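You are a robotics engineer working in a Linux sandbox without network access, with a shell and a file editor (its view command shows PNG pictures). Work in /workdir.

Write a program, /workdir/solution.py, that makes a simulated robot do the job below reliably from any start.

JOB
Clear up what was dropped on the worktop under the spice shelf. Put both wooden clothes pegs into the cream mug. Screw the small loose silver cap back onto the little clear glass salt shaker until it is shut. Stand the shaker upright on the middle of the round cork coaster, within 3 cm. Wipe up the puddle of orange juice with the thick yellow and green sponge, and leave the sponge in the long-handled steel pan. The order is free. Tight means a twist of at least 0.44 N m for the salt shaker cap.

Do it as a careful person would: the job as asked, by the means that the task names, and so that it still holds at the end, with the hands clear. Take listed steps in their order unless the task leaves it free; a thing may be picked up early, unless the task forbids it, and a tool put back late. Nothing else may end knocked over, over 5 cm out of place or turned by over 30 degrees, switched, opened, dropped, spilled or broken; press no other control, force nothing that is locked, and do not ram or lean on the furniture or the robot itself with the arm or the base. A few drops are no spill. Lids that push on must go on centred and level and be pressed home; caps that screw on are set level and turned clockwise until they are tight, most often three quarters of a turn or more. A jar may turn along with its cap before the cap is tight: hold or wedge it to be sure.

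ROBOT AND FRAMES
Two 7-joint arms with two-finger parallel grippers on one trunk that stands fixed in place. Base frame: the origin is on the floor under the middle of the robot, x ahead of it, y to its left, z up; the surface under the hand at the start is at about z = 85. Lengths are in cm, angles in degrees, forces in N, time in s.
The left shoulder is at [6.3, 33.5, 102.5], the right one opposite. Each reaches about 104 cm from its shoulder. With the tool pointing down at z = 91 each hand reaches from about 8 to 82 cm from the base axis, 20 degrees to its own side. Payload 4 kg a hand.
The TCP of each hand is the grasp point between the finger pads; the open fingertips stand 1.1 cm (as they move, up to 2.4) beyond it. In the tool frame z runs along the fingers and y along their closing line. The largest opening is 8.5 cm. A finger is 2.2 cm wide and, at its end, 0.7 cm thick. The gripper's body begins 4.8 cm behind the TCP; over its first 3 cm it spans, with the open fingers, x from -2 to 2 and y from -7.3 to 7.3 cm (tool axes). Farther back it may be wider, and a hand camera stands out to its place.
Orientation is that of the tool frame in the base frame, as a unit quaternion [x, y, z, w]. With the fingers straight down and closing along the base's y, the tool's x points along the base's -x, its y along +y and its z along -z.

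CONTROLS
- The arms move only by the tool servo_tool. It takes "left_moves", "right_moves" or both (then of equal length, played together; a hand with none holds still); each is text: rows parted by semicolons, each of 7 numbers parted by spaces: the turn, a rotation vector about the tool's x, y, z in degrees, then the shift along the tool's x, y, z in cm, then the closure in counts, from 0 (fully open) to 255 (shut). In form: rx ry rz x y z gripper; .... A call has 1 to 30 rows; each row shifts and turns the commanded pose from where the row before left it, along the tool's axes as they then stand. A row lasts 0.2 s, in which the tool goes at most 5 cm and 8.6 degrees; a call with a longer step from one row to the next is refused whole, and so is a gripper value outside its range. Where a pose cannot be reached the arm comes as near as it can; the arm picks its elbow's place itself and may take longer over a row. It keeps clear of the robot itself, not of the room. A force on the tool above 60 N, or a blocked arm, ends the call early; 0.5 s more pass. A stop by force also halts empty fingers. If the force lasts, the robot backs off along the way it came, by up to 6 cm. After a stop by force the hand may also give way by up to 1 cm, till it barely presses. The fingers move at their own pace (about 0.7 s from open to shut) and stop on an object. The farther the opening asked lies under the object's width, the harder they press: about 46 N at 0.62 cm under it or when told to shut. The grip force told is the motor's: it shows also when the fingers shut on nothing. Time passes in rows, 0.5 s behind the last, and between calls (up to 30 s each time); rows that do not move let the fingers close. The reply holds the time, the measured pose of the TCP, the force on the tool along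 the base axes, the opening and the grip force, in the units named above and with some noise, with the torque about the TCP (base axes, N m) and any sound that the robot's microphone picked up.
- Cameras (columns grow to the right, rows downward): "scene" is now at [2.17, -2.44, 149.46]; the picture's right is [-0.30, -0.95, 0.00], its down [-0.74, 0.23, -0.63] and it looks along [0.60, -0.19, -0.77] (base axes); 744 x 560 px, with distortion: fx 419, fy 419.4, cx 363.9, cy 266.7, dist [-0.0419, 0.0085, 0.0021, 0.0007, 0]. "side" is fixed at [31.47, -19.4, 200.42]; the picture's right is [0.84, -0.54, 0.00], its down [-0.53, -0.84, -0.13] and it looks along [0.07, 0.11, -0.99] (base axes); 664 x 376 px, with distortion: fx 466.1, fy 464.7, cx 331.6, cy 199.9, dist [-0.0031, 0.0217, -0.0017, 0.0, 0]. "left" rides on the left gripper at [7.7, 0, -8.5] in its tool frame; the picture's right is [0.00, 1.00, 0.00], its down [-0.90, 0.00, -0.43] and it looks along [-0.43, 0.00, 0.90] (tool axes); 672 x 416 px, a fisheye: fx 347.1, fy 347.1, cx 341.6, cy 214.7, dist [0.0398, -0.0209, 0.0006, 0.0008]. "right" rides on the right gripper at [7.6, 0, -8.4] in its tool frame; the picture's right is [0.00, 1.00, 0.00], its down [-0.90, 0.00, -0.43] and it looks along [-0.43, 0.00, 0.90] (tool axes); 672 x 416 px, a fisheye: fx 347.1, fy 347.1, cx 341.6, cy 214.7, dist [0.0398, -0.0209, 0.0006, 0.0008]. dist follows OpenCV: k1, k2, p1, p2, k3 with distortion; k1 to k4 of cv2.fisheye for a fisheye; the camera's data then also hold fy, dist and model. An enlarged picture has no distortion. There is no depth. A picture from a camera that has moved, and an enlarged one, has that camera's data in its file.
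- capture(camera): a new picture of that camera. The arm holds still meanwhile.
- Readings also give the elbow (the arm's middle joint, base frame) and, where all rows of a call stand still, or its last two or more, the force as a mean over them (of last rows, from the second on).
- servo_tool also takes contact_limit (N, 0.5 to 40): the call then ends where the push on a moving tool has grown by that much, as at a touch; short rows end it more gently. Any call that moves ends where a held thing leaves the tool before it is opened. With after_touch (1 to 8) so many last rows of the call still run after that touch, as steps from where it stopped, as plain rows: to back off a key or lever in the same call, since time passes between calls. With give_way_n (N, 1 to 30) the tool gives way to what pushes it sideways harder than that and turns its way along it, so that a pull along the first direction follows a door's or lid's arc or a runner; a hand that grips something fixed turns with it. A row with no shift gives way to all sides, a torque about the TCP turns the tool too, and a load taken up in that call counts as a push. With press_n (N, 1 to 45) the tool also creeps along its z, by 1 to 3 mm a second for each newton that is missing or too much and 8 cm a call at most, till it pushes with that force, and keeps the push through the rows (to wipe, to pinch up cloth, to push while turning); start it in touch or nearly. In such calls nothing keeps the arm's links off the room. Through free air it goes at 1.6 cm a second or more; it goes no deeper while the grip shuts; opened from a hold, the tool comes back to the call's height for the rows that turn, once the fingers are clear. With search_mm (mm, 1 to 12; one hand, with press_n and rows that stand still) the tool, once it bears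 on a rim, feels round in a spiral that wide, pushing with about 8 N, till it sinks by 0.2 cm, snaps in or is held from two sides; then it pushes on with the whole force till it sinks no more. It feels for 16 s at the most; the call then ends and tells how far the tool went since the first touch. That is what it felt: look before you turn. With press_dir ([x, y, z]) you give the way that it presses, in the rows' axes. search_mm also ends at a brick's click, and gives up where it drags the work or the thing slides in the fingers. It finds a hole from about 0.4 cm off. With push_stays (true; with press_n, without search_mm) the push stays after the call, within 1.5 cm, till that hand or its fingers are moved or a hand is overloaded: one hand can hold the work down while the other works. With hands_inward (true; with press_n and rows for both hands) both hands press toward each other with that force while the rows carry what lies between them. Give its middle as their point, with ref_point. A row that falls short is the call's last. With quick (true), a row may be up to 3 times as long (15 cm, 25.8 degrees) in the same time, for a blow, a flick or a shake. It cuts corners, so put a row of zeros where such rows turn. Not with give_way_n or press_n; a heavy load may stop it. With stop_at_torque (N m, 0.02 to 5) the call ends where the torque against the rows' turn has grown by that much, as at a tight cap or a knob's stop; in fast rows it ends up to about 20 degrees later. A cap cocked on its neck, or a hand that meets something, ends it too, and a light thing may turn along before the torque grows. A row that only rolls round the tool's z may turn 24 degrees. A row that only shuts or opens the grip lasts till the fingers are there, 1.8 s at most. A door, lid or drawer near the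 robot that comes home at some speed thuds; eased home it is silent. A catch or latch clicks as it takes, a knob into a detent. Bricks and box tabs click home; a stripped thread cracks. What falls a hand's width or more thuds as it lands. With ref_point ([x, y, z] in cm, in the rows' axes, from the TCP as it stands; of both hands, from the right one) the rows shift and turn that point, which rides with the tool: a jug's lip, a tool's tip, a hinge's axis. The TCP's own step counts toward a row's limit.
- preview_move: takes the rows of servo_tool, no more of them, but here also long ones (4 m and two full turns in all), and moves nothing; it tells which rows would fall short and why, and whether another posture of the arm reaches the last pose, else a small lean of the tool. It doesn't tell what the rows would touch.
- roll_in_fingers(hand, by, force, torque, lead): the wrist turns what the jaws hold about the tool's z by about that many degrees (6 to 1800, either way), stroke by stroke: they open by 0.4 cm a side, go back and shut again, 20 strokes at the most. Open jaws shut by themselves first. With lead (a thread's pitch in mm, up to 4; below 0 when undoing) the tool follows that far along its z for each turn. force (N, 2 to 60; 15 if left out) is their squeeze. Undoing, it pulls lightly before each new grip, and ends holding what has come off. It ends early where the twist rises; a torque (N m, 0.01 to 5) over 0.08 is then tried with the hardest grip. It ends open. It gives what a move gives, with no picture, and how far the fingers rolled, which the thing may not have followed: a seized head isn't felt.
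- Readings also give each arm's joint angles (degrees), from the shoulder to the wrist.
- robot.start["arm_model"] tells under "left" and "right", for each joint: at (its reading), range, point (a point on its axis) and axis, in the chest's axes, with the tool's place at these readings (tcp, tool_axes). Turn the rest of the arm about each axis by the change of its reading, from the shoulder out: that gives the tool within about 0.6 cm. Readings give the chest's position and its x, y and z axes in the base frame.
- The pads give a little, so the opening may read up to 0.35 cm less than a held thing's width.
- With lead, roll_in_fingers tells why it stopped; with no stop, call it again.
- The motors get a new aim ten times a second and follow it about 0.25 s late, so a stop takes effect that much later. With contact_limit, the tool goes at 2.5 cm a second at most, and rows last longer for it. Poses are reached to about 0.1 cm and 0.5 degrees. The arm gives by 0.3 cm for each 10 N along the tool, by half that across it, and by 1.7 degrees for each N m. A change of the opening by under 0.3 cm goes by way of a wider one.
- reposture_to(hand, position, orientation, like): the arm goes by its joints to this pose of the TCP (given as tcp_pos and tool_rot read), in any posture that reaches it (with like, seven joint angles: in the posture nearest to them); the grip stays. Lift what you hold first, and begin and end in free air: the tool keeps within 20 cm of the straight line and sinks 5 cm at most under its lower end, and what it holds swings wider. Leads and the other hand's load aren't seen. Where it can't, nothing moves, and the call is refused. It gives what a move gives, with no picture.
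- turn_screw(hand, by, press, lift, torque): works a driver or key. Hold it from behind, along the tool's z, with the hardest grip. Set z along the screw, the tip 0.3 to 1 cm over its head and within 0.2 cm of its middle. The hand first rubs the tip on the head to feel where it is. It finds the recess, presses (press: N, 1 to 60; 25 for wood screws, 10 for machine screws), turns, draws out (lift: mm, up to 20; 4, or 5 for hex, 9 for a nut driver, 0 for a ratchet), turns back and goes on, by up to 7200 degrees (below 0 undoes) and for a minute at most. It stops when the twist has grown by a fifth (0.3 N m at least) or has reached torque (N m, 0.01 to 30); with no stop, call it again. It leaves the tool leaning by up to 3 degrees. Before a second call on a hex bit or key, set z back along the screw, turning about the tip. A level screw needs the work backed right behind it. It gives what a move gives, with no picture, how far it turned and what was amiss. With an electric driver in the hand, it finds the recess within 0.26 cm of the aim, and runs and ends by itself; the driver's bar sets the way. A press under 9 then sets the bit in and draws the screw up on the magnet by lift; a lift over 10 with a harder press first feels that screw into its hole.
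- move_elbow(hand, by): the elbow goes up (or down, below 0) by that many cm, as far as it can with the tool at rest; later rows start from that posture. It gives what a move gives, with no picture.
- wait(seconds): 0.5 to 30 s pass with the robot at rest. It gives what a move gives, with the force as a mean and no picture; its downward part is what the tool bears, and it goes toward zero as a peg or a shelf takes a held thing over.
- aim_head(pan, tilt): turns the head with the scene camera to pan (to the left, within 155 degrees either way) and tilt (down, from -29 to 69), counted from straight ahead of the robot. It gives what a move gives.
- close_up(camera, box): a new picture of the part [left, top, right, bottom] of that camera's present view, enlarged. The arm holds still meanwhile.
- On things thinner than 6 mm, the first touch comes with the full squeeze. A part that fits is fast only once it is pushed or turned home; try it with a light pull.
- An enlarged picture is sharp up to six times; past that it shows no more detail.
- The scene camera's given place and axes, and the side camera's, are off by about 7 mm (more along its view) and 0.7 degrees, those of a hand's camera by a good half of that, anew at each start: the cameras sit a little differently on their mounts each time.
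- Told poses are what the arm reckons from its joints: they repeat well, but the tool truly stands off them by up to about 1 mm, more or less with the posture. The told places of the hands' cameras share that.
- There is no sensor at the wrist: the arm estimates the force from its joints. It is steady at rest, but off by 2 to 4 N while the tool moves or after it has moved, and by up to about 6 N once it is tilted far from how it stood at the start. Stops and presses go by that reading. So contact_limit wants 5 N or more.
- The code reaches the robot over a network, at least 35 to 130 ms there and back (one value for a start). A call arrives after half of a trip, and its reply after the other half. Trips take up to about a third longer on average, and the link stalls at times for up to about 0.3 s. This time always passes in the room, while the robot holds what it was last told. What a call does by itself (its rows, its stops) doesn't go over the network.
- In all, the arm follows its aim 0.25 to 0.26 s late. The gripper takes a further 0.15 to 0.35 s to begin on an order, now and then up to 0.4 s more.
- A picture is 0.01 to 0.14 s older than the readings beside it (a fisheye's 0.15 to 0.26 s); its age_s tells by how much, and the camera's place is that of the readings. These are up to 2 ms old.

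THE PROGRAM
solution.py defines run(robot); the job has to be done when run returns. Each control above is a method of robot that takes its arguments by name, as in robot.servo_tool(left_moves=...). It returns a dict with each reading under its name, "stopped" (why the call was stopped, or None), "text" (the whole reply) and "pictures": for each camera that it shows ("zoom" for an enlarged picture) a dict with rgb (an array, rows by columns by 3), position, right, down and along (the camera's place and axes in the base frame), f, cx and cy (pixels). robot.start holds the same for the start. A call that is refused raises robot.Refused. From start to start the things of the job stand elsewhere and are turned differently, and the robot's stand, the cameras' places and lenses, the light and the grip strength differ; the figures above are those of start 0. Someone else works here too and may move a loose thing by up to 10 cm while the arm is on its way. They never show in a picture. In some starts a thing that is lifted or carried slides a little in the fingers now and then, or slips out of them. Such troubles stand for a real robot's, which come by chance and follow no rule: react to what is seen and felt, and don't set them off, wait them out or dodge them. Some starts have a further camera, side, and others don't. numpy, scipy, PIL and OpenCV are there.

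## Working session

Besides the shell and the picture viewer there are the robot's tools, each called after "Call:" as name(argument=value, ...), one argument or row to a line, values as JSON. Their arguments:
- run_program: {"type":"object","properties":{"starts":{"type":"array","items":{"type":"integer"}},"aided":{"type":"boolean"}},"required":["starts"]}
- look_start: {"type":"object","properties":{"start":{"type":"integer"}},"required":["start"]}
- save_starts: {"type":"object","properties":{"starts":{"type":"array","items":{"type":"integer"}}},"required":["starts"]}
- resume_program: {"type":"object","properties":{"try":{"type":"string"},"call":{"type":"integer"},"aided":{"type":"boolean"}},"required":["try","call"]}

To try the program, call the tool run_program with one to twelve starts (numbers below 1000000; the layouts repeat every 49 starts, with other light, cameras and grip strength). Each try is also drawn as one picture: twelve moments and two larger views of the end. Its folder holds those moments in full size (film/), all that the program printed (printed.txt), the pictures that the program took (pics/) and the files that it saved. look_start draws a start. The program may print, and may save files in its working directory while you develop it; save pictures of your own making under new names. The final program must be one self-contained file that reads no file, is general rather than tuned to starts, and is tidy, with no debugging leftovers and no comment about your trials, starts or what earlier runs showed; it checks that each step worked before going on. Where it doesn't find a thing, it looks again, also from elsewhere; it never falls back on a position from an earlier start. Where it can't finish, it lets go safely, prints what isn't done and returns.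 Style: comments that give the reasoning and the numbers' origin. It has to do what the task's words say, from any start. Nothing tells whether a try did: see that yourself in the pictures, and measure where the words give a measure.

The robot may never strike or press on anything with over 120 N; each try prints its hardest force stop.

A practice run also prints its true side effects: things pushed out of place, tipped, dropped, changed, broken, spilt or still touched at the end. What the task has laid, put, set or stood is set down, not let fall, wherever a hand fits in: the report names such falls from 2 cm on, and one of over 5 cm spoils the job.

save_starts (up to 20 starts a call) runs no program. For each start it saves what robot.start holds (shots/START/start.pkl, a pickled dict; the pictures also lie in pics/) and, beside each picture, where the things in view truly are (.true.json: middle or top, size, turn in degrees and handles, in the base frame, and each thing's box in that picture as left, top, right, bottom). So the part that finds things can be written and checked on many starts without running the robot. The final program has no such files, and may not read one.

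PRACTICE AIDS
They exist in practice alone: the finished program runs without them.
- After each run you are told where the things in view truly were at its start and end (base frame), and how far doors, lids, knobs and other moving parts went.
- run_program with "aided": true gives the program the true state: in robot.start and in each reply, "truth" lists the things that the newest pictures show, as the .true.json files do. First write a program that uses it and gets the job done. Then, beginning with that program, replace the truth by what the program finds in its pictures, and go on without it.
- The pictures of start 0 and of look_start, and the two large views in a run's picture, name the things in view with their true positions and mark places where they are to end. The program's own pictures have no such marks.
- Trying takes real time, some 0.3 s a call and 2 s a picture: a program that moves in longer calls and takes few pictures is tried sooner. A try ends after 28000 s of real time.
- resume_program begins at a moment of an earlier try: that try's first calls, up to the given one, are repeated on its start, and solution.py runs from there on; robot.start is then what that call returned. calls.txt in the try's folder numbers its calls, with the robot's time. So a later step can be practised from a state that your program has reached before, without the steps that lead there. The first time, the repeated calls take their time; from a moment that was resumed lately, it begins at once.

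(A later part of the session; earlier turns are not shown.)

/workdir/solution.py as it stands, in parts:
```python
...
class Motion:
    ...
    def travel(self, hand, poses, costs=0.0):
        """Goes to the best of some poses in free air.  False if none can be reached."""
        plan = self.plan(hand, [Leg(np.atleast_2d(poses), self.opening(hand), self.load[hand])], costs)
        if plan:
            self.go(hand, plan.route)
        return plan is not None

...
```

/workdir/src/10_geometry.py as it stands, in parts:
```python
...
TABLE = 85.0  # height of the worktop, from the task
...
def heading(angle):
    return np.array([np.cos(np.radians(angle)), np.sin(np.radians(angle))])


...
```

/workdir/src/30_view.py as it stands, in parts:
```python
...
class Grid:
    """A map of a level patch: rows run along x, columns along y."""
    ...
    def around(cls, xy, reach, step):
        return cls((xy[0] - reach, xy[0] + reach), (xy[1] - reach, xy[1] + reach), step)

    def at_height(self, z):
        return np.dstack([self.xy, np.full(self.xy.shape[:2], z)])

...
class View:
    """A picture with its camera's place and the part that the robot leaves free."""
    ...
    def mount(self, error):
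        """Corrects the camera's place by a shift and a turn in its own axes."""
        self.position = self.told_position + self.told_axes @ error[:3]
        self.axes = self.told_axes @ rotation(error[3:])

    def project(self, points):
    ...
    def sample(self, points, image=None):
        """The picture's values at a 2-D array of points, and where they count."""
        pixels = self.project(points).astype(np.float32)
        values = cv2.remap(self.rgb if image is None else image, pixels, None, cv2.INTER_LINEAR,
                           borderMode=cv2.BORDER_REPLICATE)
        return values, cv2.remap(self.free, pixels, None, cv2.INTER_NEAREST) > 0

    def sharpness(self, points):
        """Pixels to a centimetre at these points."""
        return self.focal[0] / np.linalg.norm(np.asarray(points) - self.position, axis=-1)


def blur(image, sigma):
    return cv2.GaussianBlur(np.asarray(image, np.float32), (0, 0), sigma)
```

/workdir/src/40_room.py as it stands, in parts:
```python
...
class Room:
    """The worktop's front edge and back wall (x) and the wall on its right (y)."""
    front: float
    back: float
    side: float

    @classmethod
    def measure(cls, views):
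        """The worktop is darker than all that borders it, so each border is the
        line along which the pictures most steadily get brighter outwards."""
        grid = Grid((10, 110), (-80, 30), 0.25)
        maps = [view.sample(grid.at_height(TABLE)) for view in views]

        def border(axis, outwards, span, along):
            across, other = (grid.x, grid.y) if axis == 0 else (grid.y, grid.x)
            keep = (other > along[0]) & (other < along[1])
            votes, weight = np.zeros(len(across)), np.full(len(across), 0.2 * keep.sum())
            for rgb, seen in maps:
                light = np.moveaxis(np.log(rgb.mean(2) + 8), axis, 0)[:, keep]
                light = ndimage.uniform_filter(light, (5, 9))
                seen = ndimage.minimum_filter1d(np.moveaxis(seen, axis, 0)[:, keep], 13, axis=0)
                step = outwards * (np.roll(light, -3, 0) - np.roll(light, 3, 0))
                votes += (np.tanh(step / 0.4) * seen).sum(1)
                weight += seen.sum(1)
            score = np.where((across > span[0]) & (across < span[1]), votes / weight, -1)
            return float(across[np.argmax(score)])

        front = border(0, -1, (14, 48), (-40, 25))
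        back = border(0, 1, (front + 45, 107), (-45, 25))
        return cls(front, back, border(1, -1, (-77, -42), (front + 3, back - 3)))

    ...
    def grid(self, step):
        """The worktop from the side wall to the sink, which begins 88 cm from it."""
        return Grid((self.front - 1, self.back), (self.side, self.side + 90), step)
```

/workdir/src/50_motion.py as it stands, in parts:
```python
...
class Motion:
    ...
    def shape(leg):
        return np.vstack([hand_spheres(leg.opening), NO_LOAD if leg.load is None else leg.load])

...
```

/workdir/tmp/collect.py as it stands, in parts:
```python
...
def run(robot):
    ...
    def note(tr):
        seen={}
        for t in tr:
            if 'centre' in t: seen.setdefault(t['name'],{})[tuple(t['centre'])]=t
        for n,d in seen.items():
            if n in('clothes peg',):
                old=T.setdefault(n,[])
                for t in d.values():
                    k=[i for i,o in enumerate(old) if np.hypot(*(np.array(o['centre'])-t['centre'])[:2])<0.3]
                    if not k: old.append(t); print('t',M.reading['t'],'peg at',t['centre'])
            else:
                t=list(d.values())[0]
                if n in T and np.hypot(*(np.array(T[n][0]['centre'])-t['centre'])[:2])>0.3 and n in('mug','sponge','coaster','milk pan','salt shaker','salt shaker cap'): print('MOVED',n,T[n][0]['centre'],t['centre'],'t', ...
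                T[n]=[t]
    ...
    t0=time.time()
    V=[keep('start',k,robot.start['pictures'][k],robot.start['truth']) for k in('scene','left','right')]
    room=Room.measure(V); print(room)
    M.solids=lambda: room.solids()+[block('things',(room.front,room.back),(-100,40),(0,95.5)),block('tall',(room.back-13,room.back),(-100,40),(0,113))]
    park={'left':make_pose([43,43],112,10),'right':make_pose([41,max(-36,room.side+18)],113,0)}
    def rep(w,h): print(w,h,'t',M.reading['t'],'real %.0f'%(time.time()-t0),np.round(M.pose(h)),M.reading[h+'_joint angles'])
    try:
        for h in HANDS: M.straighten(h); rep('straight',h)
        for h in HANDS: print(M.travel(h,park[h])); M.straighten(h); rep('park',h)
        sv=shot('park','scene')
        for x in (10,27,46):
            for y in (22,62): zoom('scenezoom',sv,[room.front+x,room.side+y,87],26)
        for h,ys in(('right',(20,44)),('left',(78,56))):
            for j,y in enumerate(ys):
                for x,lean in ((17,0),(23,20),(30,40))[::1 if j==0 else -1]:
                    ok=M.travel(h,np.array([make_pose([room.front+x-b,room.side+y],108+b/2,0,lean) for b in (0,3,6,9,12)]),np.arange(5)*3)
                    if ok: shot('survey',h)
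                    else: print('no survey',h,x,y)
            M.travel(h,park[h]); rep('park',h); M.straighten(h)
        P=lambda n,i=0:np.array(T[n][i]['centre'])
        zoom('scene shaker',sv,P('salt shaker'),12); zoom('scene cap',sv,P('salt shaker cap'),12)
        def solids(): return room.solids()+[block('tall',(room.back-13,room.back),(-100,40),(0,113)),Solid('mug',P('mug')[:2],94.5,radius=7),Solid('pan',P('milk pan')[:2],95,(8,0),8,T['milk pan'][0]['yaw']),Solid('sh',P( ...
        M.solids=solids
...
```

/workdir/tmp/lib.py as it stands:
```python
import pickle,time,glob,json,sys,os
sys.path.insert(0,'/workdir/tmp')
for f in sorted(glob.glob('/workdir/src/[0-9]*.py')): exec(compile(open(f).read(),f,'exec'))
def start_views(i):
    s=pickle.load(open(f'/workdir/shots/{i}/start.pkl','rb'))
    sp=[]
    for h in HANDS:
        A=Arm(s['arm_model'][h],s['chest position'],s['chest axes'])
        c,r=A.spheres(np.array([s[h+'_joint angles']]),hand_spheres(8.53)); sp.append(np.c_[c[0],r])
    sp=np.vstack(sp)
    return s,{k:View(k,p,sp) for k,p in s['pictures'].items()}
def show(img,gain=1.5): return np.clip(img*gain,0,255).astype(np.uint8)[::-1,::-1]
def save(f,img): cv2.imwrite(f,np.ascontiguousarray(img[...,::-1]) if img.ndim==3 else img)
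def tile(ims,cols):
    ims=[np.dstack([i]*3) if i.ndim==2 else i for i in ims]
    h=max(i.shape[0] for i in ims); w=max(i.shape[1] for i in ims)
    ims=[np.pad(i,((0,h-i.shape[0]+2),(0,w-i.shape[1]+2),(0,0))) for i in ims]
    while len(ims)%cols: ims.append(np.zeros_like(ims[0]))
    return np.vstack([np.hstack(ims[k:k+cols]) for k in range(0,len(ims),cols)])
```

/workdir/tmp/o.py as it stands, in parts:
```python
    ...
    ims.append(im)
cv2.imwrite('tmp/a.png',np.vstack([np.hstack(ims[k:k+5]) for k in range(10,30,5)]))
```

Call:
run_program(
  starts=[0,9,20],
  aided=true,
)

```text
start 0: the program ran to its end; ended at 72 s after 60 calls; force stops 0; side effects: sponge was laid on the spill, not wiped over it; picture: runs/011_start0/film.png
truly, at the start (base frame, cm): clothes peg middle [26.7, 8.4, 85.5], turned 103.0 degrees; mug middle [62.2, 18.9, 89.7], turned 23.0 degrees; clothes peg middle [51.1, 7.4, 85.5], turned 57.0 degrees; salt shaker middle [32.4, -10.4, 88.9], turned 42.0 degrees; coaster top [37.1, -45.6, 85.6], turned -62.0 degrees; sponge middle [34.9, -21.1, 86.6]; milk pan middle [60.8, -30.9, 89.9], turned -73.0 degrees; salt shaker cap middle [39.0, 6.3, 85.7], turned -90.0 degrees; scouring pad middle [37.0, 19.3, 85.5], turned -2.0 degrees; clothes peg leg middle [25.9, 9.0, 85.5], turned to -0.0 degrees (shut 0.0, open 11.0); clothes peg leg middle [50.9, 8.3, 85.5], turned to -0.0 degrees (shut 0.0, open 11.0); coaster middle [37.1, -45.6, 85.3], turned -62.0 degrees; spice jar middle [69.7, -25.0, 137.2], turned -50.0 degrees; spice jar middle [68.7, -16.0, 137.2], turned -90.0 degrees; tea tin middle [71.7, -39.0, 139.6], turned -82.0 degrees; lid middle [77.5, -17.7, 105.1], turned -90.0 degrees
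truly, at the end (base frame, cm): clothes peg middle [26.7, 8.4, 85.5], turned 103.0 degrees; mug middle [62.2, 18.9, 89.7], turned 23.0 degrees; clothes peg middle [51.1, 7.4, 85.5], turned 57.0 degrees; salt shaker middle [32.4, -10.4, 88.9], turned 42.0 degrees; coaster top [37.1, -45.6, 85.6], turned -62.0 degrees; sponge middle [34.9, -21.1, 86.6]; milk pan middle [60.8, -30.9, 89.9], turned -73.0 degrees; coaster middle [37.1, -45.6, 85.3], turned -62.0 degrees; tap spout middle [70.0, 61.3, 112.2], turned to 0.0 degrees (shut 0.0, open 60.0); scouring pad middle [37.0, 19.3, 85.5], turned -2.0 degrees; spice jar middle [69.7, -25.0, 137.2], turned -50.0 degrees; tea tin middle [71.7, -39.0, 139.6], turned -82.0 degrees; jar lid middle [69.7, -25.0, 141.4], turned -50.0 degrees; lid middle [77.5, -17.7, 105.1], turned -90.0 degrees; spice jar middle [68.7, -16.0, 137.2], turned -90.0 degrees; tap lever middle [77.8, 55.3, 92.2], turned to 0.0 degrees (shut 0.0, open 40.0)
truly, parts that move: clothes peg leg turns from 0 (shut) to 11 (open) degrees: -0 at the start, -0 to -0 on the way, -0 at the end; clothes peg leg turns from 0 (shut) to 11 (open) degrees: -0 at the start, -0 to -0 on the way, -0 at the end; tap spout turns from 0 (shut) to 60 (open) degrees: 0 at the start, 0 to 0 on the way, 0 at the end; tap lever turns from 0 (shut) to 40 (open) degrees: 0 at the start, 0 to 0 on the way, 0 at the end; sink unit cupboard drawer slides from 0 (shut) to 475 (open) mm: 0 at the start, 0 to 0 on the way, 0 at the end; clothes peg leg turns from 0 (shut) to 11 (open) degrees: -0 at the start, -0 to -0 on the way, -0 at the end
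t 0.0 peg at [26.7, 8.4, 85.5]
t 0.0 peg at [51.1, 7.4, 85.5]
Room(front=22.5, back=86.25, side=-55.25)
straight left t 0.0 real 0 [  36.    9.  114.    0.    0. -180.] [31.6, 10.3, -8.0, 78.0, 1.4, 91.8, 140.6]
straight right t 0.0 real 0 [ 43. -33. 114.   0.   0. 180.] [-52.4, 25.2, -83.1, 79.1, 25.2, 96.9, 153.2]
True
park left t 8.6 real 7 [ 43.  43. 112.  -0.  -0.  14.] [-13.8, 9.5, 2.0, 82.4, -0.3, 88.4, 1.3]
True
park right t 17.8 real 15 [ 41. -36. 113.  -0.   0.  -4.] [-5.4, 5.3, -0.1, 85.7, -0.3, 89.3, 1.1]
park right t 30.4 real 41 [ 41. -36. 113.  -0.  -0.  -0.] [-20.9, 5.8, -18.1, 85.2, 2.1, 89.4, 2.6]
park left t 43.9 real 63 [ 43.  43. 112.  -0.   0.  10.] [-28.7, 10.3, -16.7, 81.7, 3.2, 88.8, 1.8]
salt shaker right t 46.7 real 70 [ 32. -10.  99.   0.   0.   0.] [7.8, 12.3, -39.2, 106.7, 8.8, 63.7, -50.0]
salt shaker cap right t 49.0 real 75 [39.  6. 94. -0. -0. 30.] [27.1, 38.8, -40.4, 80.5, 25.4, 70.1, -40.1]
sponge right t 52.8 real 81 [ 35. -21.  96.   0.   0.   0.] [-11.0, 9.9, -37.7, 115.5, 7.2, 56.9, -30.0]
milk pan right t 55.4 real 84 [ 59. -24. 103.  15.   0.   0.] [-9.4, 24.7, -31.8, 83.9, 19.9, 61.4, -25.8]
coaster right t 58.1 real 88 [ 37. -46.  98.  -0.   0.  60.] [-61.1, 12.7, -45.9, 109.6, 10.1, 62.0, 71.0]
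park right t 60.8 real 90 [ 41. -36. 113.   0.  -0.  -0.] [-40.8, 8.0, -42.1, 84.6, 5.7, 89.4, -1.2]
clothes peg left t 64.3 real 94 [27.  8. 94.  0.  0. -0.] [15.6, 13.7, -41.2, 116.5, 11.5, 53.7, -62.8]
clothes peg left t 66.9 real 98 [51.  8. 94. -0. -0. -0.] [9.5, 38.0, -34.5, 79.5, 21.3, 69.1, -45.8]
mug left t 69.4 real 101 [ 62.  19. 102.  30.   0.  -0.] [-1.8, 23.0, -29.7, 93.8, 34.7, 42.3, -44.3]
park left t 72.2 real 104 [ 43.  43. 112.   0.   0.  10.] [-38.0, 11.1, -28.4, 82.0, 5.2, 88.0, -0.3]
done 72.2 105.2962281703949

start 9: the program ran to its end; ended at 76 s after 59 calls; force stops 0; side effects: sponge was laid on the spill, not wiped over it; picture: runs/011_start9/film.png
truly, at the start (base frame, cm): clothes peg middle [31.8, -0.5, 85.5], turned -80.0 degrees; mug middle [56.3, 24.5, 89.7], turned 7.0 degrees; clothes peg middle [34.3, -8.8, 85.5], turned -118.0 degrees; salt shaker middle [41.3, -6.0, 88.9], turned -23.0 degrees; coaster top [30.8, -44.2, 85.6], turned 70.0 degrees; sponge middle [37.6, -22.5, 86.6]; milk pan middle [63.0, -33.9, 89.9], turned -80.0 degrees; salt shaker cap middle [39.0, 1.6, 85.7], turned -90.0 degrees; scouring pad middle [37.0, 14.6, 85.5], turned -2.0 degrees; clothes peg leg middle [32.5, -1.1, 85.5], turned to -0.0 degrees (shut 0.0, open 11.0); clothes peg leg middle [34.5, -9.7, 85.5], turned to -0.0 degrees (shut 0.0, open 11.0); coaster middle [30.8, -44.2, 85.3], turned 70.0 degrees; lid middle [77.5, -22.4, 105.1], turned -90.0 degrees; spice bottle middle [69.7, 13.0, 139.0], turned -92.0 degrees; spice bottle middle [70.9, 5.5, 139.0], turned -83.0 degrees; spice bottle middle [69.7, -2.0, 139.0], turned -74.0 degrees
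truly, at the end (base frame, cm): clothes peg middle [31.8, -0.5, 85.5], turned -80.0 degrees; mug middle [56.3, 24.5, 89.7], turned 7.0 degrees; clothes peg middle [34.3, -8.8, 85.5], turned -118.0 degrees; salt shaker middle [41.3, -6.0, 88.9], turned -23.0 degrees; coaster top [30.8, -44.2, 85.6], turned 70.0 degrees; sponge middle [37.6, -22.5, 86.6]; milk pan middle [63.0, -33.9, 89.9], turned -80.0 degrees; tap spout middle [70.0, 56.3, 112.2], turned to 0.0 degrees (shut 0.0, open 60.0); coaster middle [30.8, -44.2, 85.3], turned 70.0 degrees; clothes peg leg middle [34.5, -9.7, 85.5], turned to -0.0 degrees (shut 0.0, open 11.0); scouring pad middle [37.0, 14.6, 85.5], turned -2.0 degrees; lid middle [77.5, -22.4, 105.1], turned -90.0 degrees; spice bottle middle [69.7, 28.0, 139.0], turned -110.0 degrees; tap lever middle [77.8, 50.3, 92.2], turned to 0.0 degrees (shut 0.0, open 40.0); sink unit cupboard drawer middle [47.4, -24.2, 72.8], slid to 0.0 (shut 0.0, open 47.5); long life milk carton middle [77.5, -22.4, 95.1], turned -90.0 degrees
truly, parts that move: clothes peg leg turns from 0 (shut) to 11 (open) degrees: -0 at the start, -0 to -0 on the way, -0 at the end; clothes peg leg turns from 0 (shut) to 11 (open) degrees: -0 at the start, -0 to -0 on the way, -0 at the end; tap spout turns from 0 (shut) to 60 (open) degrees: 0 at the start, 0 to 0 on the way, 0 at the end; tap lever turns from 0 (shut) to 40 (open) degrees: 0 at the start, 0 to 0 on the way, 0 at the end; clothes peg leg turns from 0 (shut) to 11 (open) degrees: -0 at the start, -0 to -0 on the way, -0 at the end; sink unit cupboard drawer slides from 0 (shut) to 475 (open) mm: 0 at the start, 0 to 0 on the way, 0 at the end
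t 0.0 peg at [31.8, -0.5, 85.5]
t 0.0 peg at [34.3, -8.8, 85.5]
Room(front=22.0, back=85.5, side=-59.0)
straight left t 0.0 real 0 [  37.    7.  116.    0.    0. -180.] [31.6, 12.7, -10.7, 70.6, 2.4, 96.9, 138.2]
straight right t 8.2 real 6 [ 39. -24. 117.   0.  -0.  16.] [18.5, 4.7, 3.2, 78.6, -0.2, 96.7, 0.4]
True
park left t 14.6 real 11 [ 43.  43. 112.   0.  -0.  10.] [3.9, 9.4, 23.9, 83.4, -4.0, 88.1, 9.8]
True
park right t 16.2 real 13 [ 41. -36. 113.  -0.   0.  -0.] [6.0, 4.9, 12.9, 86.2, -1.6, 89.2, 6.8]
park right t 29.5 real 39 [ 41. -36. 113.   0.  -0.  -0.] [-15.1, 5.3, -11.1, 85.7, 1.0, 89.1, 3.9]
park left t 44.2 real 62 [ 43.  43. 112.  -0.   0.  10.] [-5.9, 9.5, 11.3, 82.4, -1.5, 88.6, 7.2]
salt shaker right t 47.4 real 69 [41. -6. 99. -0. -0. -0.] [21.2, 23.6, -23.3, 89.6, 9.8, 69.0, -46.4]
salt shaker cap right t 51.4 real 75 [ 39.   2.  94.   0.   0. -60.] [38.8, 28.8, -11.3, 89.1, 6.1, 62.5, -111.4]
sponge right t 55.6 real 80 [ 38. -22.  96.   0.  -0.  -0.] [5.9, 10.0, -14.2, 113.1, 2.9, 57.2, -21.8]
milk pan right t 58.2 real 85 [ 62. -26. 103.  30.   0.   0.] [0.6, 17.4, -11.0, 97.2, 13.9, 36.9, -19.0]
coaster right t 61.4 real 89 [ 31. -44.  98.   0.   0.   0.] [-26.5, -0.2, -1.8, 120.1, -0.1, 59.8, 25.0]
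park right t 63.6 real 90 [ 41. -36. 113.  -0.   0.  -0.] [-14.5, 5.7, -10.6, 85.2, 1.1, 89.3, 3.9]
clothes peg left t 67.3 real 95 [32. -1. 94.  0. -0.  0.] [41.2, 22.7, -14.8, 99.5, 6.4, 58.3, -58.6]
clothes peg left t 69.0 real 97 [34. -9. 94.  0. -0. -0.] [47.3, 32.4, -13.9, 83.3, 8.2, 65.1, -62.4]
mug left t 73.1 real 101 [ 56.  24. 102.  15.   0.  -0.] [7.4, 18.9, -5.3, 90.6, 5.9, 56.1, -14.7]
park left t 75.6 real 103 [ 43.  43. 112.   0.  -0.  10.] [-12.9, 9.3, 3.3, 82.6, -0.7, 88.0, 6.1]
done 75.6 104.22640824317932

start 20: the program ran to its end; ended at 79 s after 60 calls; force stops 0; side effects: sponge was laid on the spill, not wiped over it; picture: runs/011_start20/film.png
truly, at the start (base frame, cm): clothes peg middle [60.9, 12.6, 85.5], turned 1.0 degrees; mug middle [48.7, 28.5, 89.7], turned -126.0 degrees; clothes peg middle [40.5, 1.1, 85.5], turned 40.0 degrees; salt shaker middle [51.2, 9.7, 88.9], turned 95.0 degrees; coaster top [30.7, -40.8, 85.6], turned 49.0 degrees; sponge middle [33.1, -10.2, 86.6]; milk pan middle [61.8, -30.3, 89.9], turned -101.0 degrees; salt shaker cap middle [34.4, 15.0, 85.7], turned -90.0 degrees; lid middle [72.9, -9.0, 105.1], turned -90.0 degrees; scouring pad middle [32.4, 28.0, 85.5], turned -2.0 degrees; clothes peg leg middle [40.7, 2.1, 85.5], turned to -0.0 degrees (shut 0.0, open 11.0); spice jar middle [68.7, -11.0, 137.2], turned -90.0 degrees; spice jar middle [69.7, -20.0, 137.2], turned -50.0 degrees; long life milk carton middle [72.9, -9.0, 95.1], turned -90.0 degrees; clothes peg leg middle [61.6, 13.2, 85.5], turned to -0.0 degrees (shut 0.0, open 11.0); lid middle [77.5, 20.0, 111.7], turned -90.0 degrees
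truly, at the end (base frame, cm): clothes peg middle [60.9, 12.6, 85.5], turned 1.0 degrees; mug middle [48.7, 28.5, 89.7], turned -126.0 degrees; clothes peg middle [40.5, 1.1, 85.5], turned 40.0 degrees; salt shaker middle [51.2, 9.7, 88.9], turned 95.0 degrees; coaster top [30.7, -40.8, 85.6], turned 49.0 degrees; sponge middle [33.1, -10.2, 86.6]; milk pan middle [61.8, -30.3, 89.9], turned -101.0 degrees; coaster middle [30.7, -40.8, 85.3], turned 49.0 degrees; scouring pad middle [32.4, 28.0, 85.5], turned -2.0 degrees; tap spout middle [70.0, 66.3, 112.2], turned to 0.0 degrees (shut 0.0, open 60.0); spice bottle middle [69.7, 38.0, 139.0], turned -110.0 degrees; spice jar middle [69.7, -20.0, 137.2], turned -50.0 degrees; lid middle [72.9, -9.0, 105.1], turned -90.0 degrees; salt shaker cap middle [34.4, 15.0, 85.7], turned -90.0 degrees; tea tin middle [71.7, -34.0, 139.6], turned -82.0 degrees; spice bottle middle [70.9, 30.5, 139.0], turned -101.0 degrees
truly, parts that move: clothes peg leg turns from 0 (shut) to 11 (open) degrees: -0 at the start, -0 to -0 on the way, -0 at the end; clothes peg leg turns from 0 (shut) to 11 (open) degrees: -0 at the start, -0 to -0 on the way, -0 at the end; clothes peg leg turns from 0 (shut) to 11 (open) degrees: -0 at the start, -0 to -0 on the way, -0 at the end; tap spout turns from 0 (shut) to 60 (open) degrees: 0 at the start, 0 to 0 on the way, 0 at the end; sink unit cupboard drawer slides from 0 (shut) to 475 (open) mm: 0 at the start, 0 to 0 on the way, 0 at the end
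t 0.0 peg at [60.9, 12.6, 85.5]
t 0.0 peg at [40.5, 1.1, 85.5]
Room(front=22.0, back=84.75, side=-48.5)
straight left t 8.6 real 6 [ 41.  20. 114.  -0.  -0. -21.] [19.5, 8.9, -0.6, 79.6, -0.1, 91.7, 1.0]
straight right t 16.5 real 12 [ 44. -13. 114.  -0.   0.  28.] [25.8, 15.8, -2.0, 70.7, 0.4, 93.5, 0.7]
True
park left t 18.9 real 15 [ 43.  43. 112.   0.  -0.  10.] [-2.6, 9.1, 15.6, 83.1, -2.6, 87.9, 8.3]
True
park right t 20.8 real 17 [ 41. -31. 113.   0.  -0.  -0.] [11.6, 4.5, 8.4, 86.3, -0.5, 89.0, -3.4]
park right t 33.2 real 43 [ 41. -31. 113.   0.  -0.  -0.] [-3.4, 5.0, -7.9, 85.9, 0.7, 89.1, -4.7]
park left t 46.5 real 67 [ 43.  43. 112.  -0.   0.  10.] [-15.4, 9.5, 0.0, 82.3, 0.1, 88.5, 5.0]
salt shaker right t 50.7 real 75 [51. 10. 99. -0.  0. 60.] [35.4, 48.9, -22.8, 44.4, 16.9, 89.0, 9.0]
salt shaker cap right t 54.2 real 81 [34. 15. 94.  0. -0. 30.] [50.6, 39.8, -16.9, 70.4, 11.6, 71.4, -37.8]
sponge right t 56.9 real 86 [ 33. -10.  96.  -0.   0.   0.] [29.5, 12.8, -12.0, 109.6, 2.8, 58.1, -42.7]
milk pan right t 59.9 real 90 [ 63. -23. 103.  30.   0.  -0.] [11.4, 19.7, -2.4, 93.3, 11.9, 38.4, -20.9]
coaster right t 63.1 real 93 [ 31. -41.  98.   1.   0.  60.] [-18.8, -2.3, -0.9, 122.2, -0.2, 59.7, 78.0]
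park right t 65.7 real 96 [ 41. -30. 113.  -0.  -0.  -0.] [-6.0, 5.8, -11.3, 85.2, 1.2, 89.4, -5.4]
clothes peg left t 69.7 real 100 [61. 13. 94.  8. 13. 60.] [41.2, 42.7, 26.4, 67.9, -3.2, 70.1, -80.4]
clothes peg left t 73.7 real 105 [41.  1. 94. -0.  0. 30.] [53.7, 27.8, 16.7, 91.4, -8.6, 62.2, -65.0]
mug left t 76.4 real 109 [ 49.  28. 102.   0.  -0.  30.] [22.7, 18.0, 23.0, 90.7, -7.4, 72.3, -28.6]
park left t 78.5 real 111 [ 43.  43. 112.  -0.  -0.  10.] [5.7, 9.8, 26.0, 82.8, -4.2, 88.7, 10.1]
done 78.5 111.94736194610596
```

```bash
cd /workdir; cat >> tmp/lib.py <<'E'
def load(run):
    D=pickle.load(open(f'/workdir/runs/{run}/data.pkl','rb'))
    for d in D: d['view']=View(d['cam'],d['pic'],d['spheres']+[0,0,0,0.4])
    return D
def true_things(D):
    T={}
    for d in D:
        for t in d['truth']:
            if 'centre' in t:
                L=T.setdefault(t['name'],[])
                if not any(np.linalg.norm(np.array(o['centre'])-t['centre'])<0.3 for o in L): L.append(t)
    return T
def crop(v,P,half,size=200,gain=None):
    u=v.project(np.array(P,float)); w=half*v.sharpness(P); s=size/(2*w)
    M=np.array([[s,0,size/2-s*u[0]],[0,s,size/2-s*u[1]]])
    im=cv2.warpAffine(v.rgb,M,(size,size),flags=cv2.INTER_CUBIC)
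    g=gain or 110/max(im.mean(),10)
    return np.clip(im*min(g,4),0,255).astype(np.uint8)
def visible(v,P):
    return v.sample(np.array(P,float)[None,None])[1][0,0]
E
cat > tmp/t6.py <<'E'
from lib import *
ims=[]
for run in sys.argv[3:]:
    D=load(run); T=true_things(D); P=T[sys.argv[1]][0]['centre']
    L=[d for d in D if visible(d['view'],P) and d['cam']!='side']
    pick=[d for d in L if d['tag']=='survey'][:5]+[d for d in L if d['tag']=='scenezoom'][:1]+[d for d in L if d['tag'].endswith(sys.argv[1].split()[-1])]
    row=[]
    for d in pick[:9]:
        im=crop(d['view'],P,float(sys.argv[2]),210).copy(); cv2.putText(im,d['tag'][:9]+' %.0f'%d['view'].sharpness(P),(2,12),0,0.4,(255,255,0)); row.append(im)
    ims+=row+[row[0]*0]*(9-len(row))
save('tmp/a.png',tile(ims,9))
E
python3 tmp/t6.py 'salt shaker' 6 011_start0 011_start9 011_start20; cp tmp/a.png tmp/b.png;  python3 tmp/t6.py 'salt shaker cap' 4 011_start0 011_start9 011_start20; python3 -c "
import cv2,numpy as np
cv2.imwrite('tmp/a.png',np.vstack([cv2.imread('tmp/b.png'),cv2.imread('tmp/a.png')]))"
```

```text
(no output)
```

View /workdir/tmp/a.png

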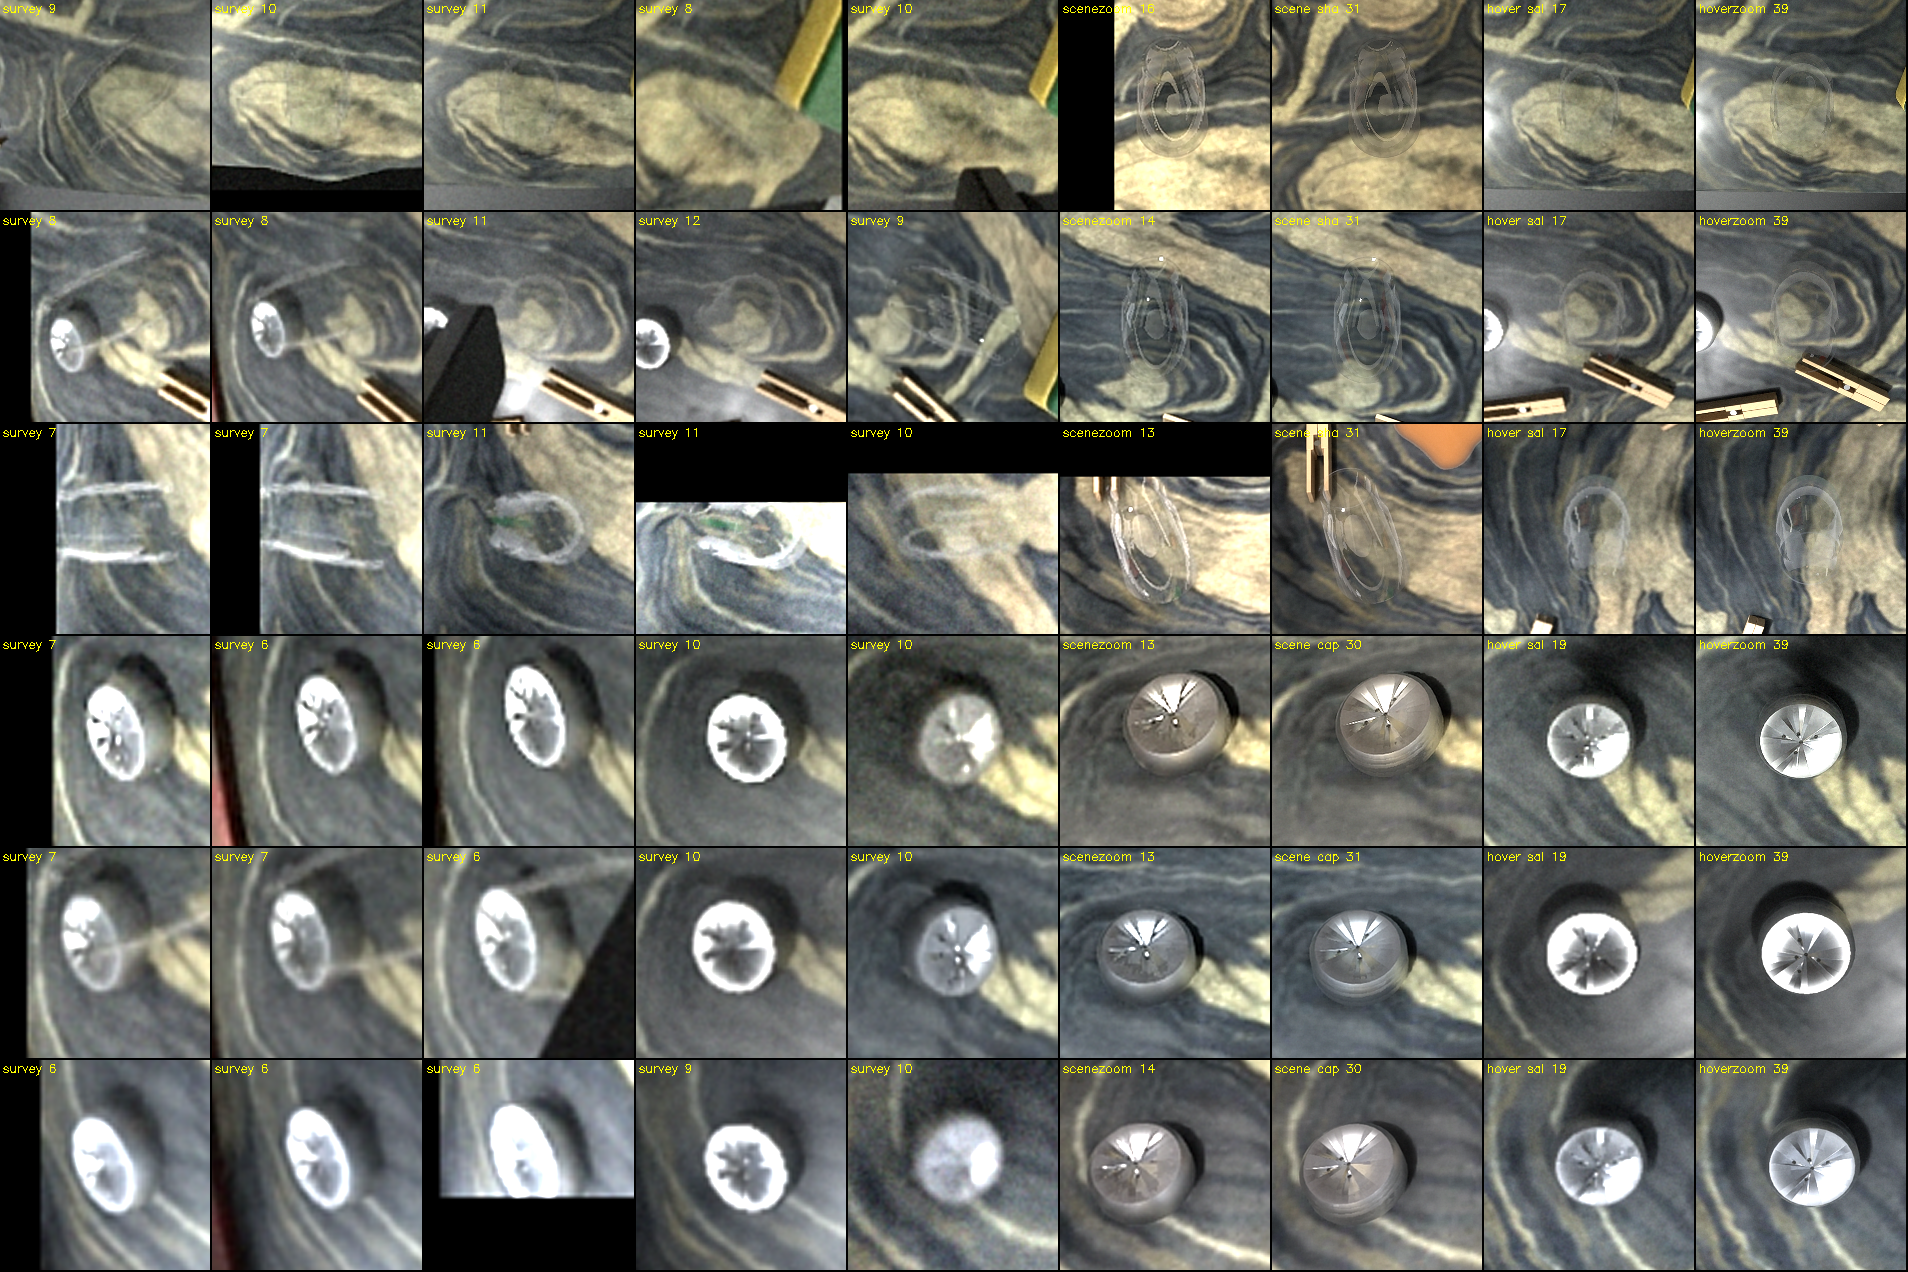

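```bash
cd /workdir; cat > src/45_calibrate.py <<'E'


# ---------------------------------------------------------------------------
# Finding how the cameras sit on their mounts
# ---------------------------------------------------------------------------

def marble_pattern(view, grid):
    """The worktop's veins as a view shows them, without light and shade."""
    rgb, seen = view.sample(grid.at_height(TABLE))
    light = np.log(rgb.mean(2) + 10)
    return blur(light, 0.12 / grid.step) - blur(light, 0.8 / grid.step), seen


def plane_drift(view, xy):
    """How a worktop point seems to move (2 x 6) with each part of a mount error."""
    ray = np.r_[xy, TABLE] - view.position
    moves = np.vstack([view.axes.T, np.radians(np.cross(view.axes.T, ray))])
    return (moves[:, :2] - np.outer(moves[:, 2], ray[:2] / ray[2])).T


def tie_points(views, grid, reach):
    """Patches of marble found again in two views: (first, second, place, offset)."""
    maps = [marble_pattern(view, grid) for view in views]
    half, search = int(3.0 / grid.step), int(reach / grid.step)
    edge, ties = half + search, []
    for i, j in itertools.product(*(range(edge, size - edge, 2 * half) for size in grid.xy.shape[:2])):
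        wide, narrow = np.s_[i - edge:i + edge, j - edge:j + edge], np.s_[i - half:i + half, j - half:j + half]
        showing = [k for k, (_, seen) in enumerate(maps) if seen[narrow].all()]
        showing.sort(key=lambda k: np.linalg.norm(views[k].position[:2] - grid.xy[i, j]))
        for first, second in ((a, b) for a in showing[:2] for b in showing if a != b):
            match = cv2.matchTemplate(maps[second][0][wide], maps[first][0][narrow], cv2.TM_CCOEFF_NORMED)
            cell, best = peak(match)
            if best > 0.7 and np.abs(cell - search).max() < search - 1:
                ties.append((first, second, grid.xy[i, j], (cell - search) * grid.step))
    return ties


def peak(score):
    """The highest cell of a map, to a fraction of a cell, and its value."""
    cell = np.array(np.unravel_index(np.argmax(score), score.shape))
    fine = cell.astype(float)
    for axis, unit in enumerate(np.eye(2, dtype=int)):
        if 0 < cell[axis] < score.shape[axis] - 1:
            before, top, after = (score[tuple(cell + k * unit)] for k in (-1, 0, 1))
            if np.isfinite(before + after) and before + after < 2 * top:
                fine[axis] += (before - after) / (2 * (before - 2 * top + after))
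    return fine, float(score[tuple(cell)])


def calibrate(views, room):
    """Finds each camera's mount error (cm and degrees, in its own axes) from the
    marble, which all views must show at the same places, and corrects the views.
    Each view may differ a little more, as the told poses are off by about 1 mm."""
    cameras = sorted({view.camera for view in views})
    spread = np.r_[np.concatenate([np.full(6, 0.7 if name == "scene" else 0.4) for name in cameras]),
                   np.full(6 * len(views), 0.05)]
    slots = [np.r_[6 * cameras.index(view.camera) + np.arange(6), 6 * (len(cameras) + k) + np.arange(6)]
             for k, view in enumerate(views)]
    errors = np.zeros(len(spread))
    for step, reach in ((0.2, 3.6), (0.125, 0.75)):
        ties = tie_points(views, room.grid(step), reach)
        design, offsets = np.zeros((len(ties), 2, len(spread))), np.array([tie[3] for tie in ties]).reshape(-1, 2)
        for row, (first, second, xy, _) in zip(design, ties):
            row[:, slots[first]] += np.tile(plane_drift(views[first], xy), 2)
            row[:, slots[second]] -= np.tile(plane_drift(views[second], xy), 2)
        change = np.zeros(len(spread))
        # Patches on things that stand on the worktop don't fit, and lose their weight.
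        for tolerance in reach * np.geomspace(1, 0.04, 8):
            misfit = np.linalg.norm(design @ change - offsets, axis=1)
            weight = (1 / (1 + (misfit / tolerance) ** 2) / 0.1)[:, None]
            rows = (design * weight[..., None]).reshape(-1, len(spread))
            change = np.linalg.solve(rows.T @ rows + np.diag(spread ** -2.0),
                                     rows.T @ (offsets * weight).ravel() - errors / spread ** 2)
        errors += change
        for view, slot in zip(views, slots):
            view.mount(errors[slot[:6]] + errors[slot[6:]])
    return {name: errors[6 * k:6 * k + 6] for k, name in enumerate(cameras)}
E
cat >> tmp/lib.py <<'E'
def prepared(run):
    D=load(run); room=Room.measure([d['view'] for d in D[:3]])
    S=[d['view'] for d in D if d['tag'] in('survey','scenezoom','park') or (d['tag']=='start' and d['cam']!='scene')]
    m=calibrate(S,room)
    for d in D:
        if not any(d['view'] is v for v in S): d['view'].mount(m[d['cam']])
    return D,S,Room.measure(S),m
E
cat > tmp/t7.py <<'E'
from lib import *
np.set_printoptions(precision=2,suppress=True,linewidth=160)
ims=[]
for run in sys.argv[1:]:
    t=time.time(); D,S,room,m=prepared(run); print(run,room,m,'%.1f s'%(time.time()-t))
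    ties=tie_points(S,room.grid(0.125),0.75); print(len(ties),np.percentile([np.linalg.norm(t[3]) for t in ties],[50,75,90]))
    T=true_things(D); row=[]
    for n,z in(('salt shaker cap',86.3),('coaster',85.6),('mug',94.5),('milk pan',91.5)):
        c=np.array(T[n][0]['centre'][:2])
        if n=='mug': c=c-1.9*heading(T[n][0]['yaw'])
        if n=='milk pan': c=c-7.5*heading(T[n][0]['yaw'])
        R={'salt shaker cap':3,'coaster':6,'mug':6,'milk pan':10}[n]
        g=Grid.around(c,R,R/150); st=[]
        for v in S:
            im,ok=v.sample(g.at_height(z)); im[~ok]=np.nan; st.append(im)
        im=show(np.nan_to_num(np.nanmedian(st,0)),1.8).copy()
        for r in {'salt shaker cap':[1.8],'coaster':[5],'mug':[3.9],'milk pan':[6,7.25]}[n]: cv2.circle(im,(149,149),int(r/g.step),(255,0,0),1)
        row.append(im)
    ims+=row
save('tmp/a.png',tile(ims,4))
E
python3 tmp/t7.py 011_start0 011_start9 011_start20 2>&1 | grep -v -i warn
```

```text
011_start0 Room(front=31.5, back=85.25, side=-54.75) {'left': array([ 0.24,  0.39,  0.49,  0.38, -0.01,  0.07]), 'right': array([ 0.09,  0.15, -1.09, -0.54,  0.09, -0.13]), 'scene': array([ 0.2 ,  0.19, -0.08, -0.34, -0.43, -0.18])} 3.0 s
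1216 [0.02 0.04 0.13]
011_start9 Room(front=22.25, back=85.0, side=-59.5) {'left': array([ 0.32,  0.26,  0.19,  0.31, -0.34,  0.08]), 'right': array([-0.13,  0.38,  0.34,  0.17, -0.16, -0.33]), 'scene': array([ 0.23, -0.57,  0.61, -0.37,  0.28, -0.52])} 2.9 s
1513 [0.02 0.05 0.17]
011_start20 Room(front=21.75, back=85.0, side=-49.5) {'left': array([-0.13,  0.27,  0.19, -0.06,  0.04,  0.01]), 'right': array([-0.32,  0.16, -0.17,  0.04, -0.13, -0.18]), 'scene': array([ 0.36, -0.02, -0.35,  0.22,  0.45, -0.2 ])} 2.9 s
1372 [0.02 0.04 0.12]
```

View /workdir/tmp/a.png

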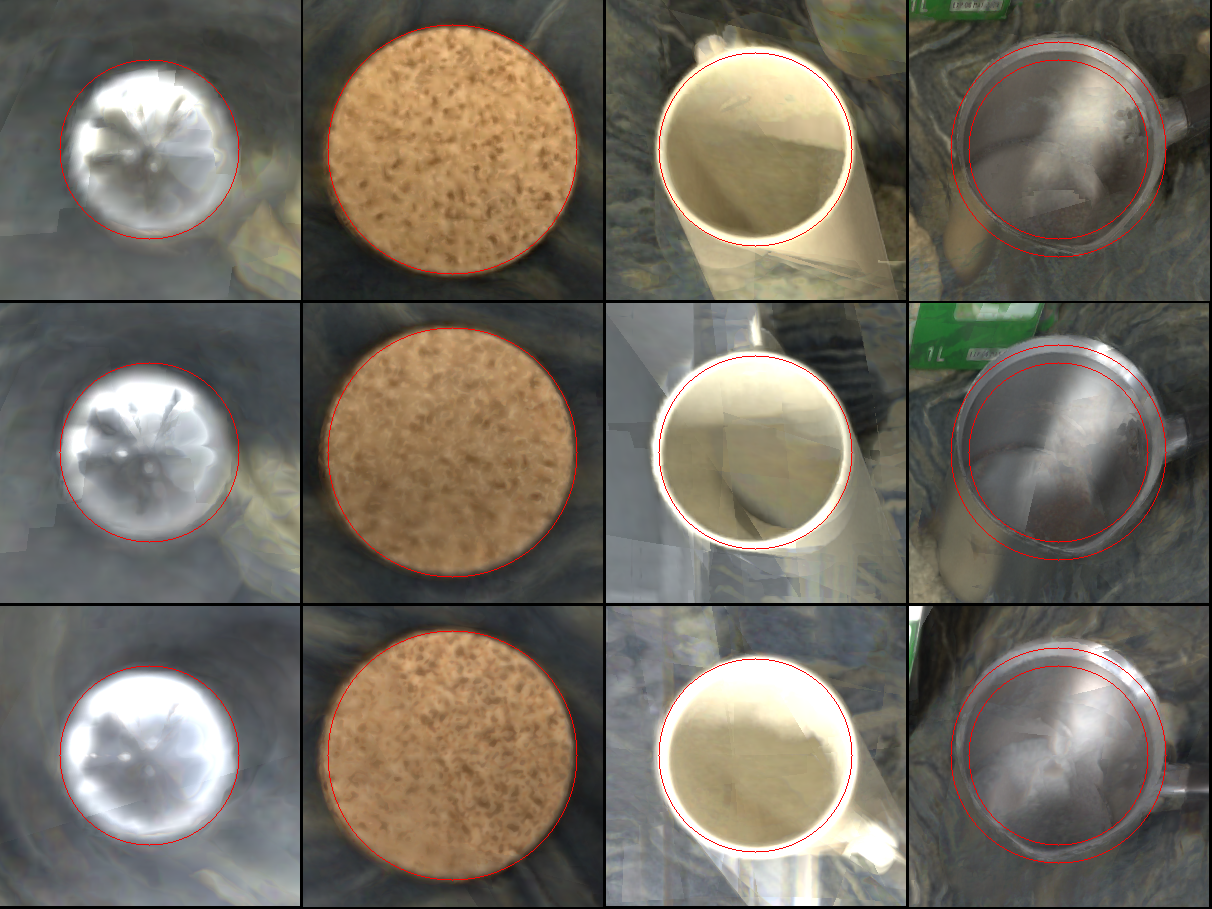

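```bash
cd /workdir; python3 - <<'E'
s=open('src/40_room.py').read()
s=s.replace('''    """The worktop's front edge and back wall (x) and the wall on its right (y)."""
    front: float
    back: float
    side: float
''','''    """Where the wall behind the worktop (x) and the one on its right (y) stand."""
    back: float
    side: float

    @property
    def front(self):
        return self.back - 63  # the worktop's depth
''')
a=s.index("        front = border"); b=s.index("    def solids")
s=s[:a]+'''        back = border(0, 1, (72, 107), (-45, 25))
        return cls(back, border(1, -1, (-77, -42), (back - 60, back - 3)))

'''+s[b:]
s=s.replace("Grid((10, 110), (-80, 30), 0.25)","Grid((10, 110), (-80, 30), 0.25)").replace("is darker than all that borders it, so each border is the\n        line","is darker than the walls, so each wall's foot is the\n        line")
open('src/40_room.py','w').write(s)
s=open('tmp/collect.py').read()
s=s.replace("def rep(w,h): print(","def rep(w,h): 0 and print(").replace("print(M.travel(h,park[h]))","M.travel(h,park[h])").replace("; print('t',M.reading['t'],'peg at',t['centre'])","; M.reading['t'] and print('t',M.reading['t'],'peg at',t['centre'],M.reading['left_tcp_pos'],M.reading['right_tcp_pos'])")
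open('tmp/collect.py','w').write(s)
E
cat src/[0-9]*.py tmp/collect.py > solution.py
```

```text
(no output)
```

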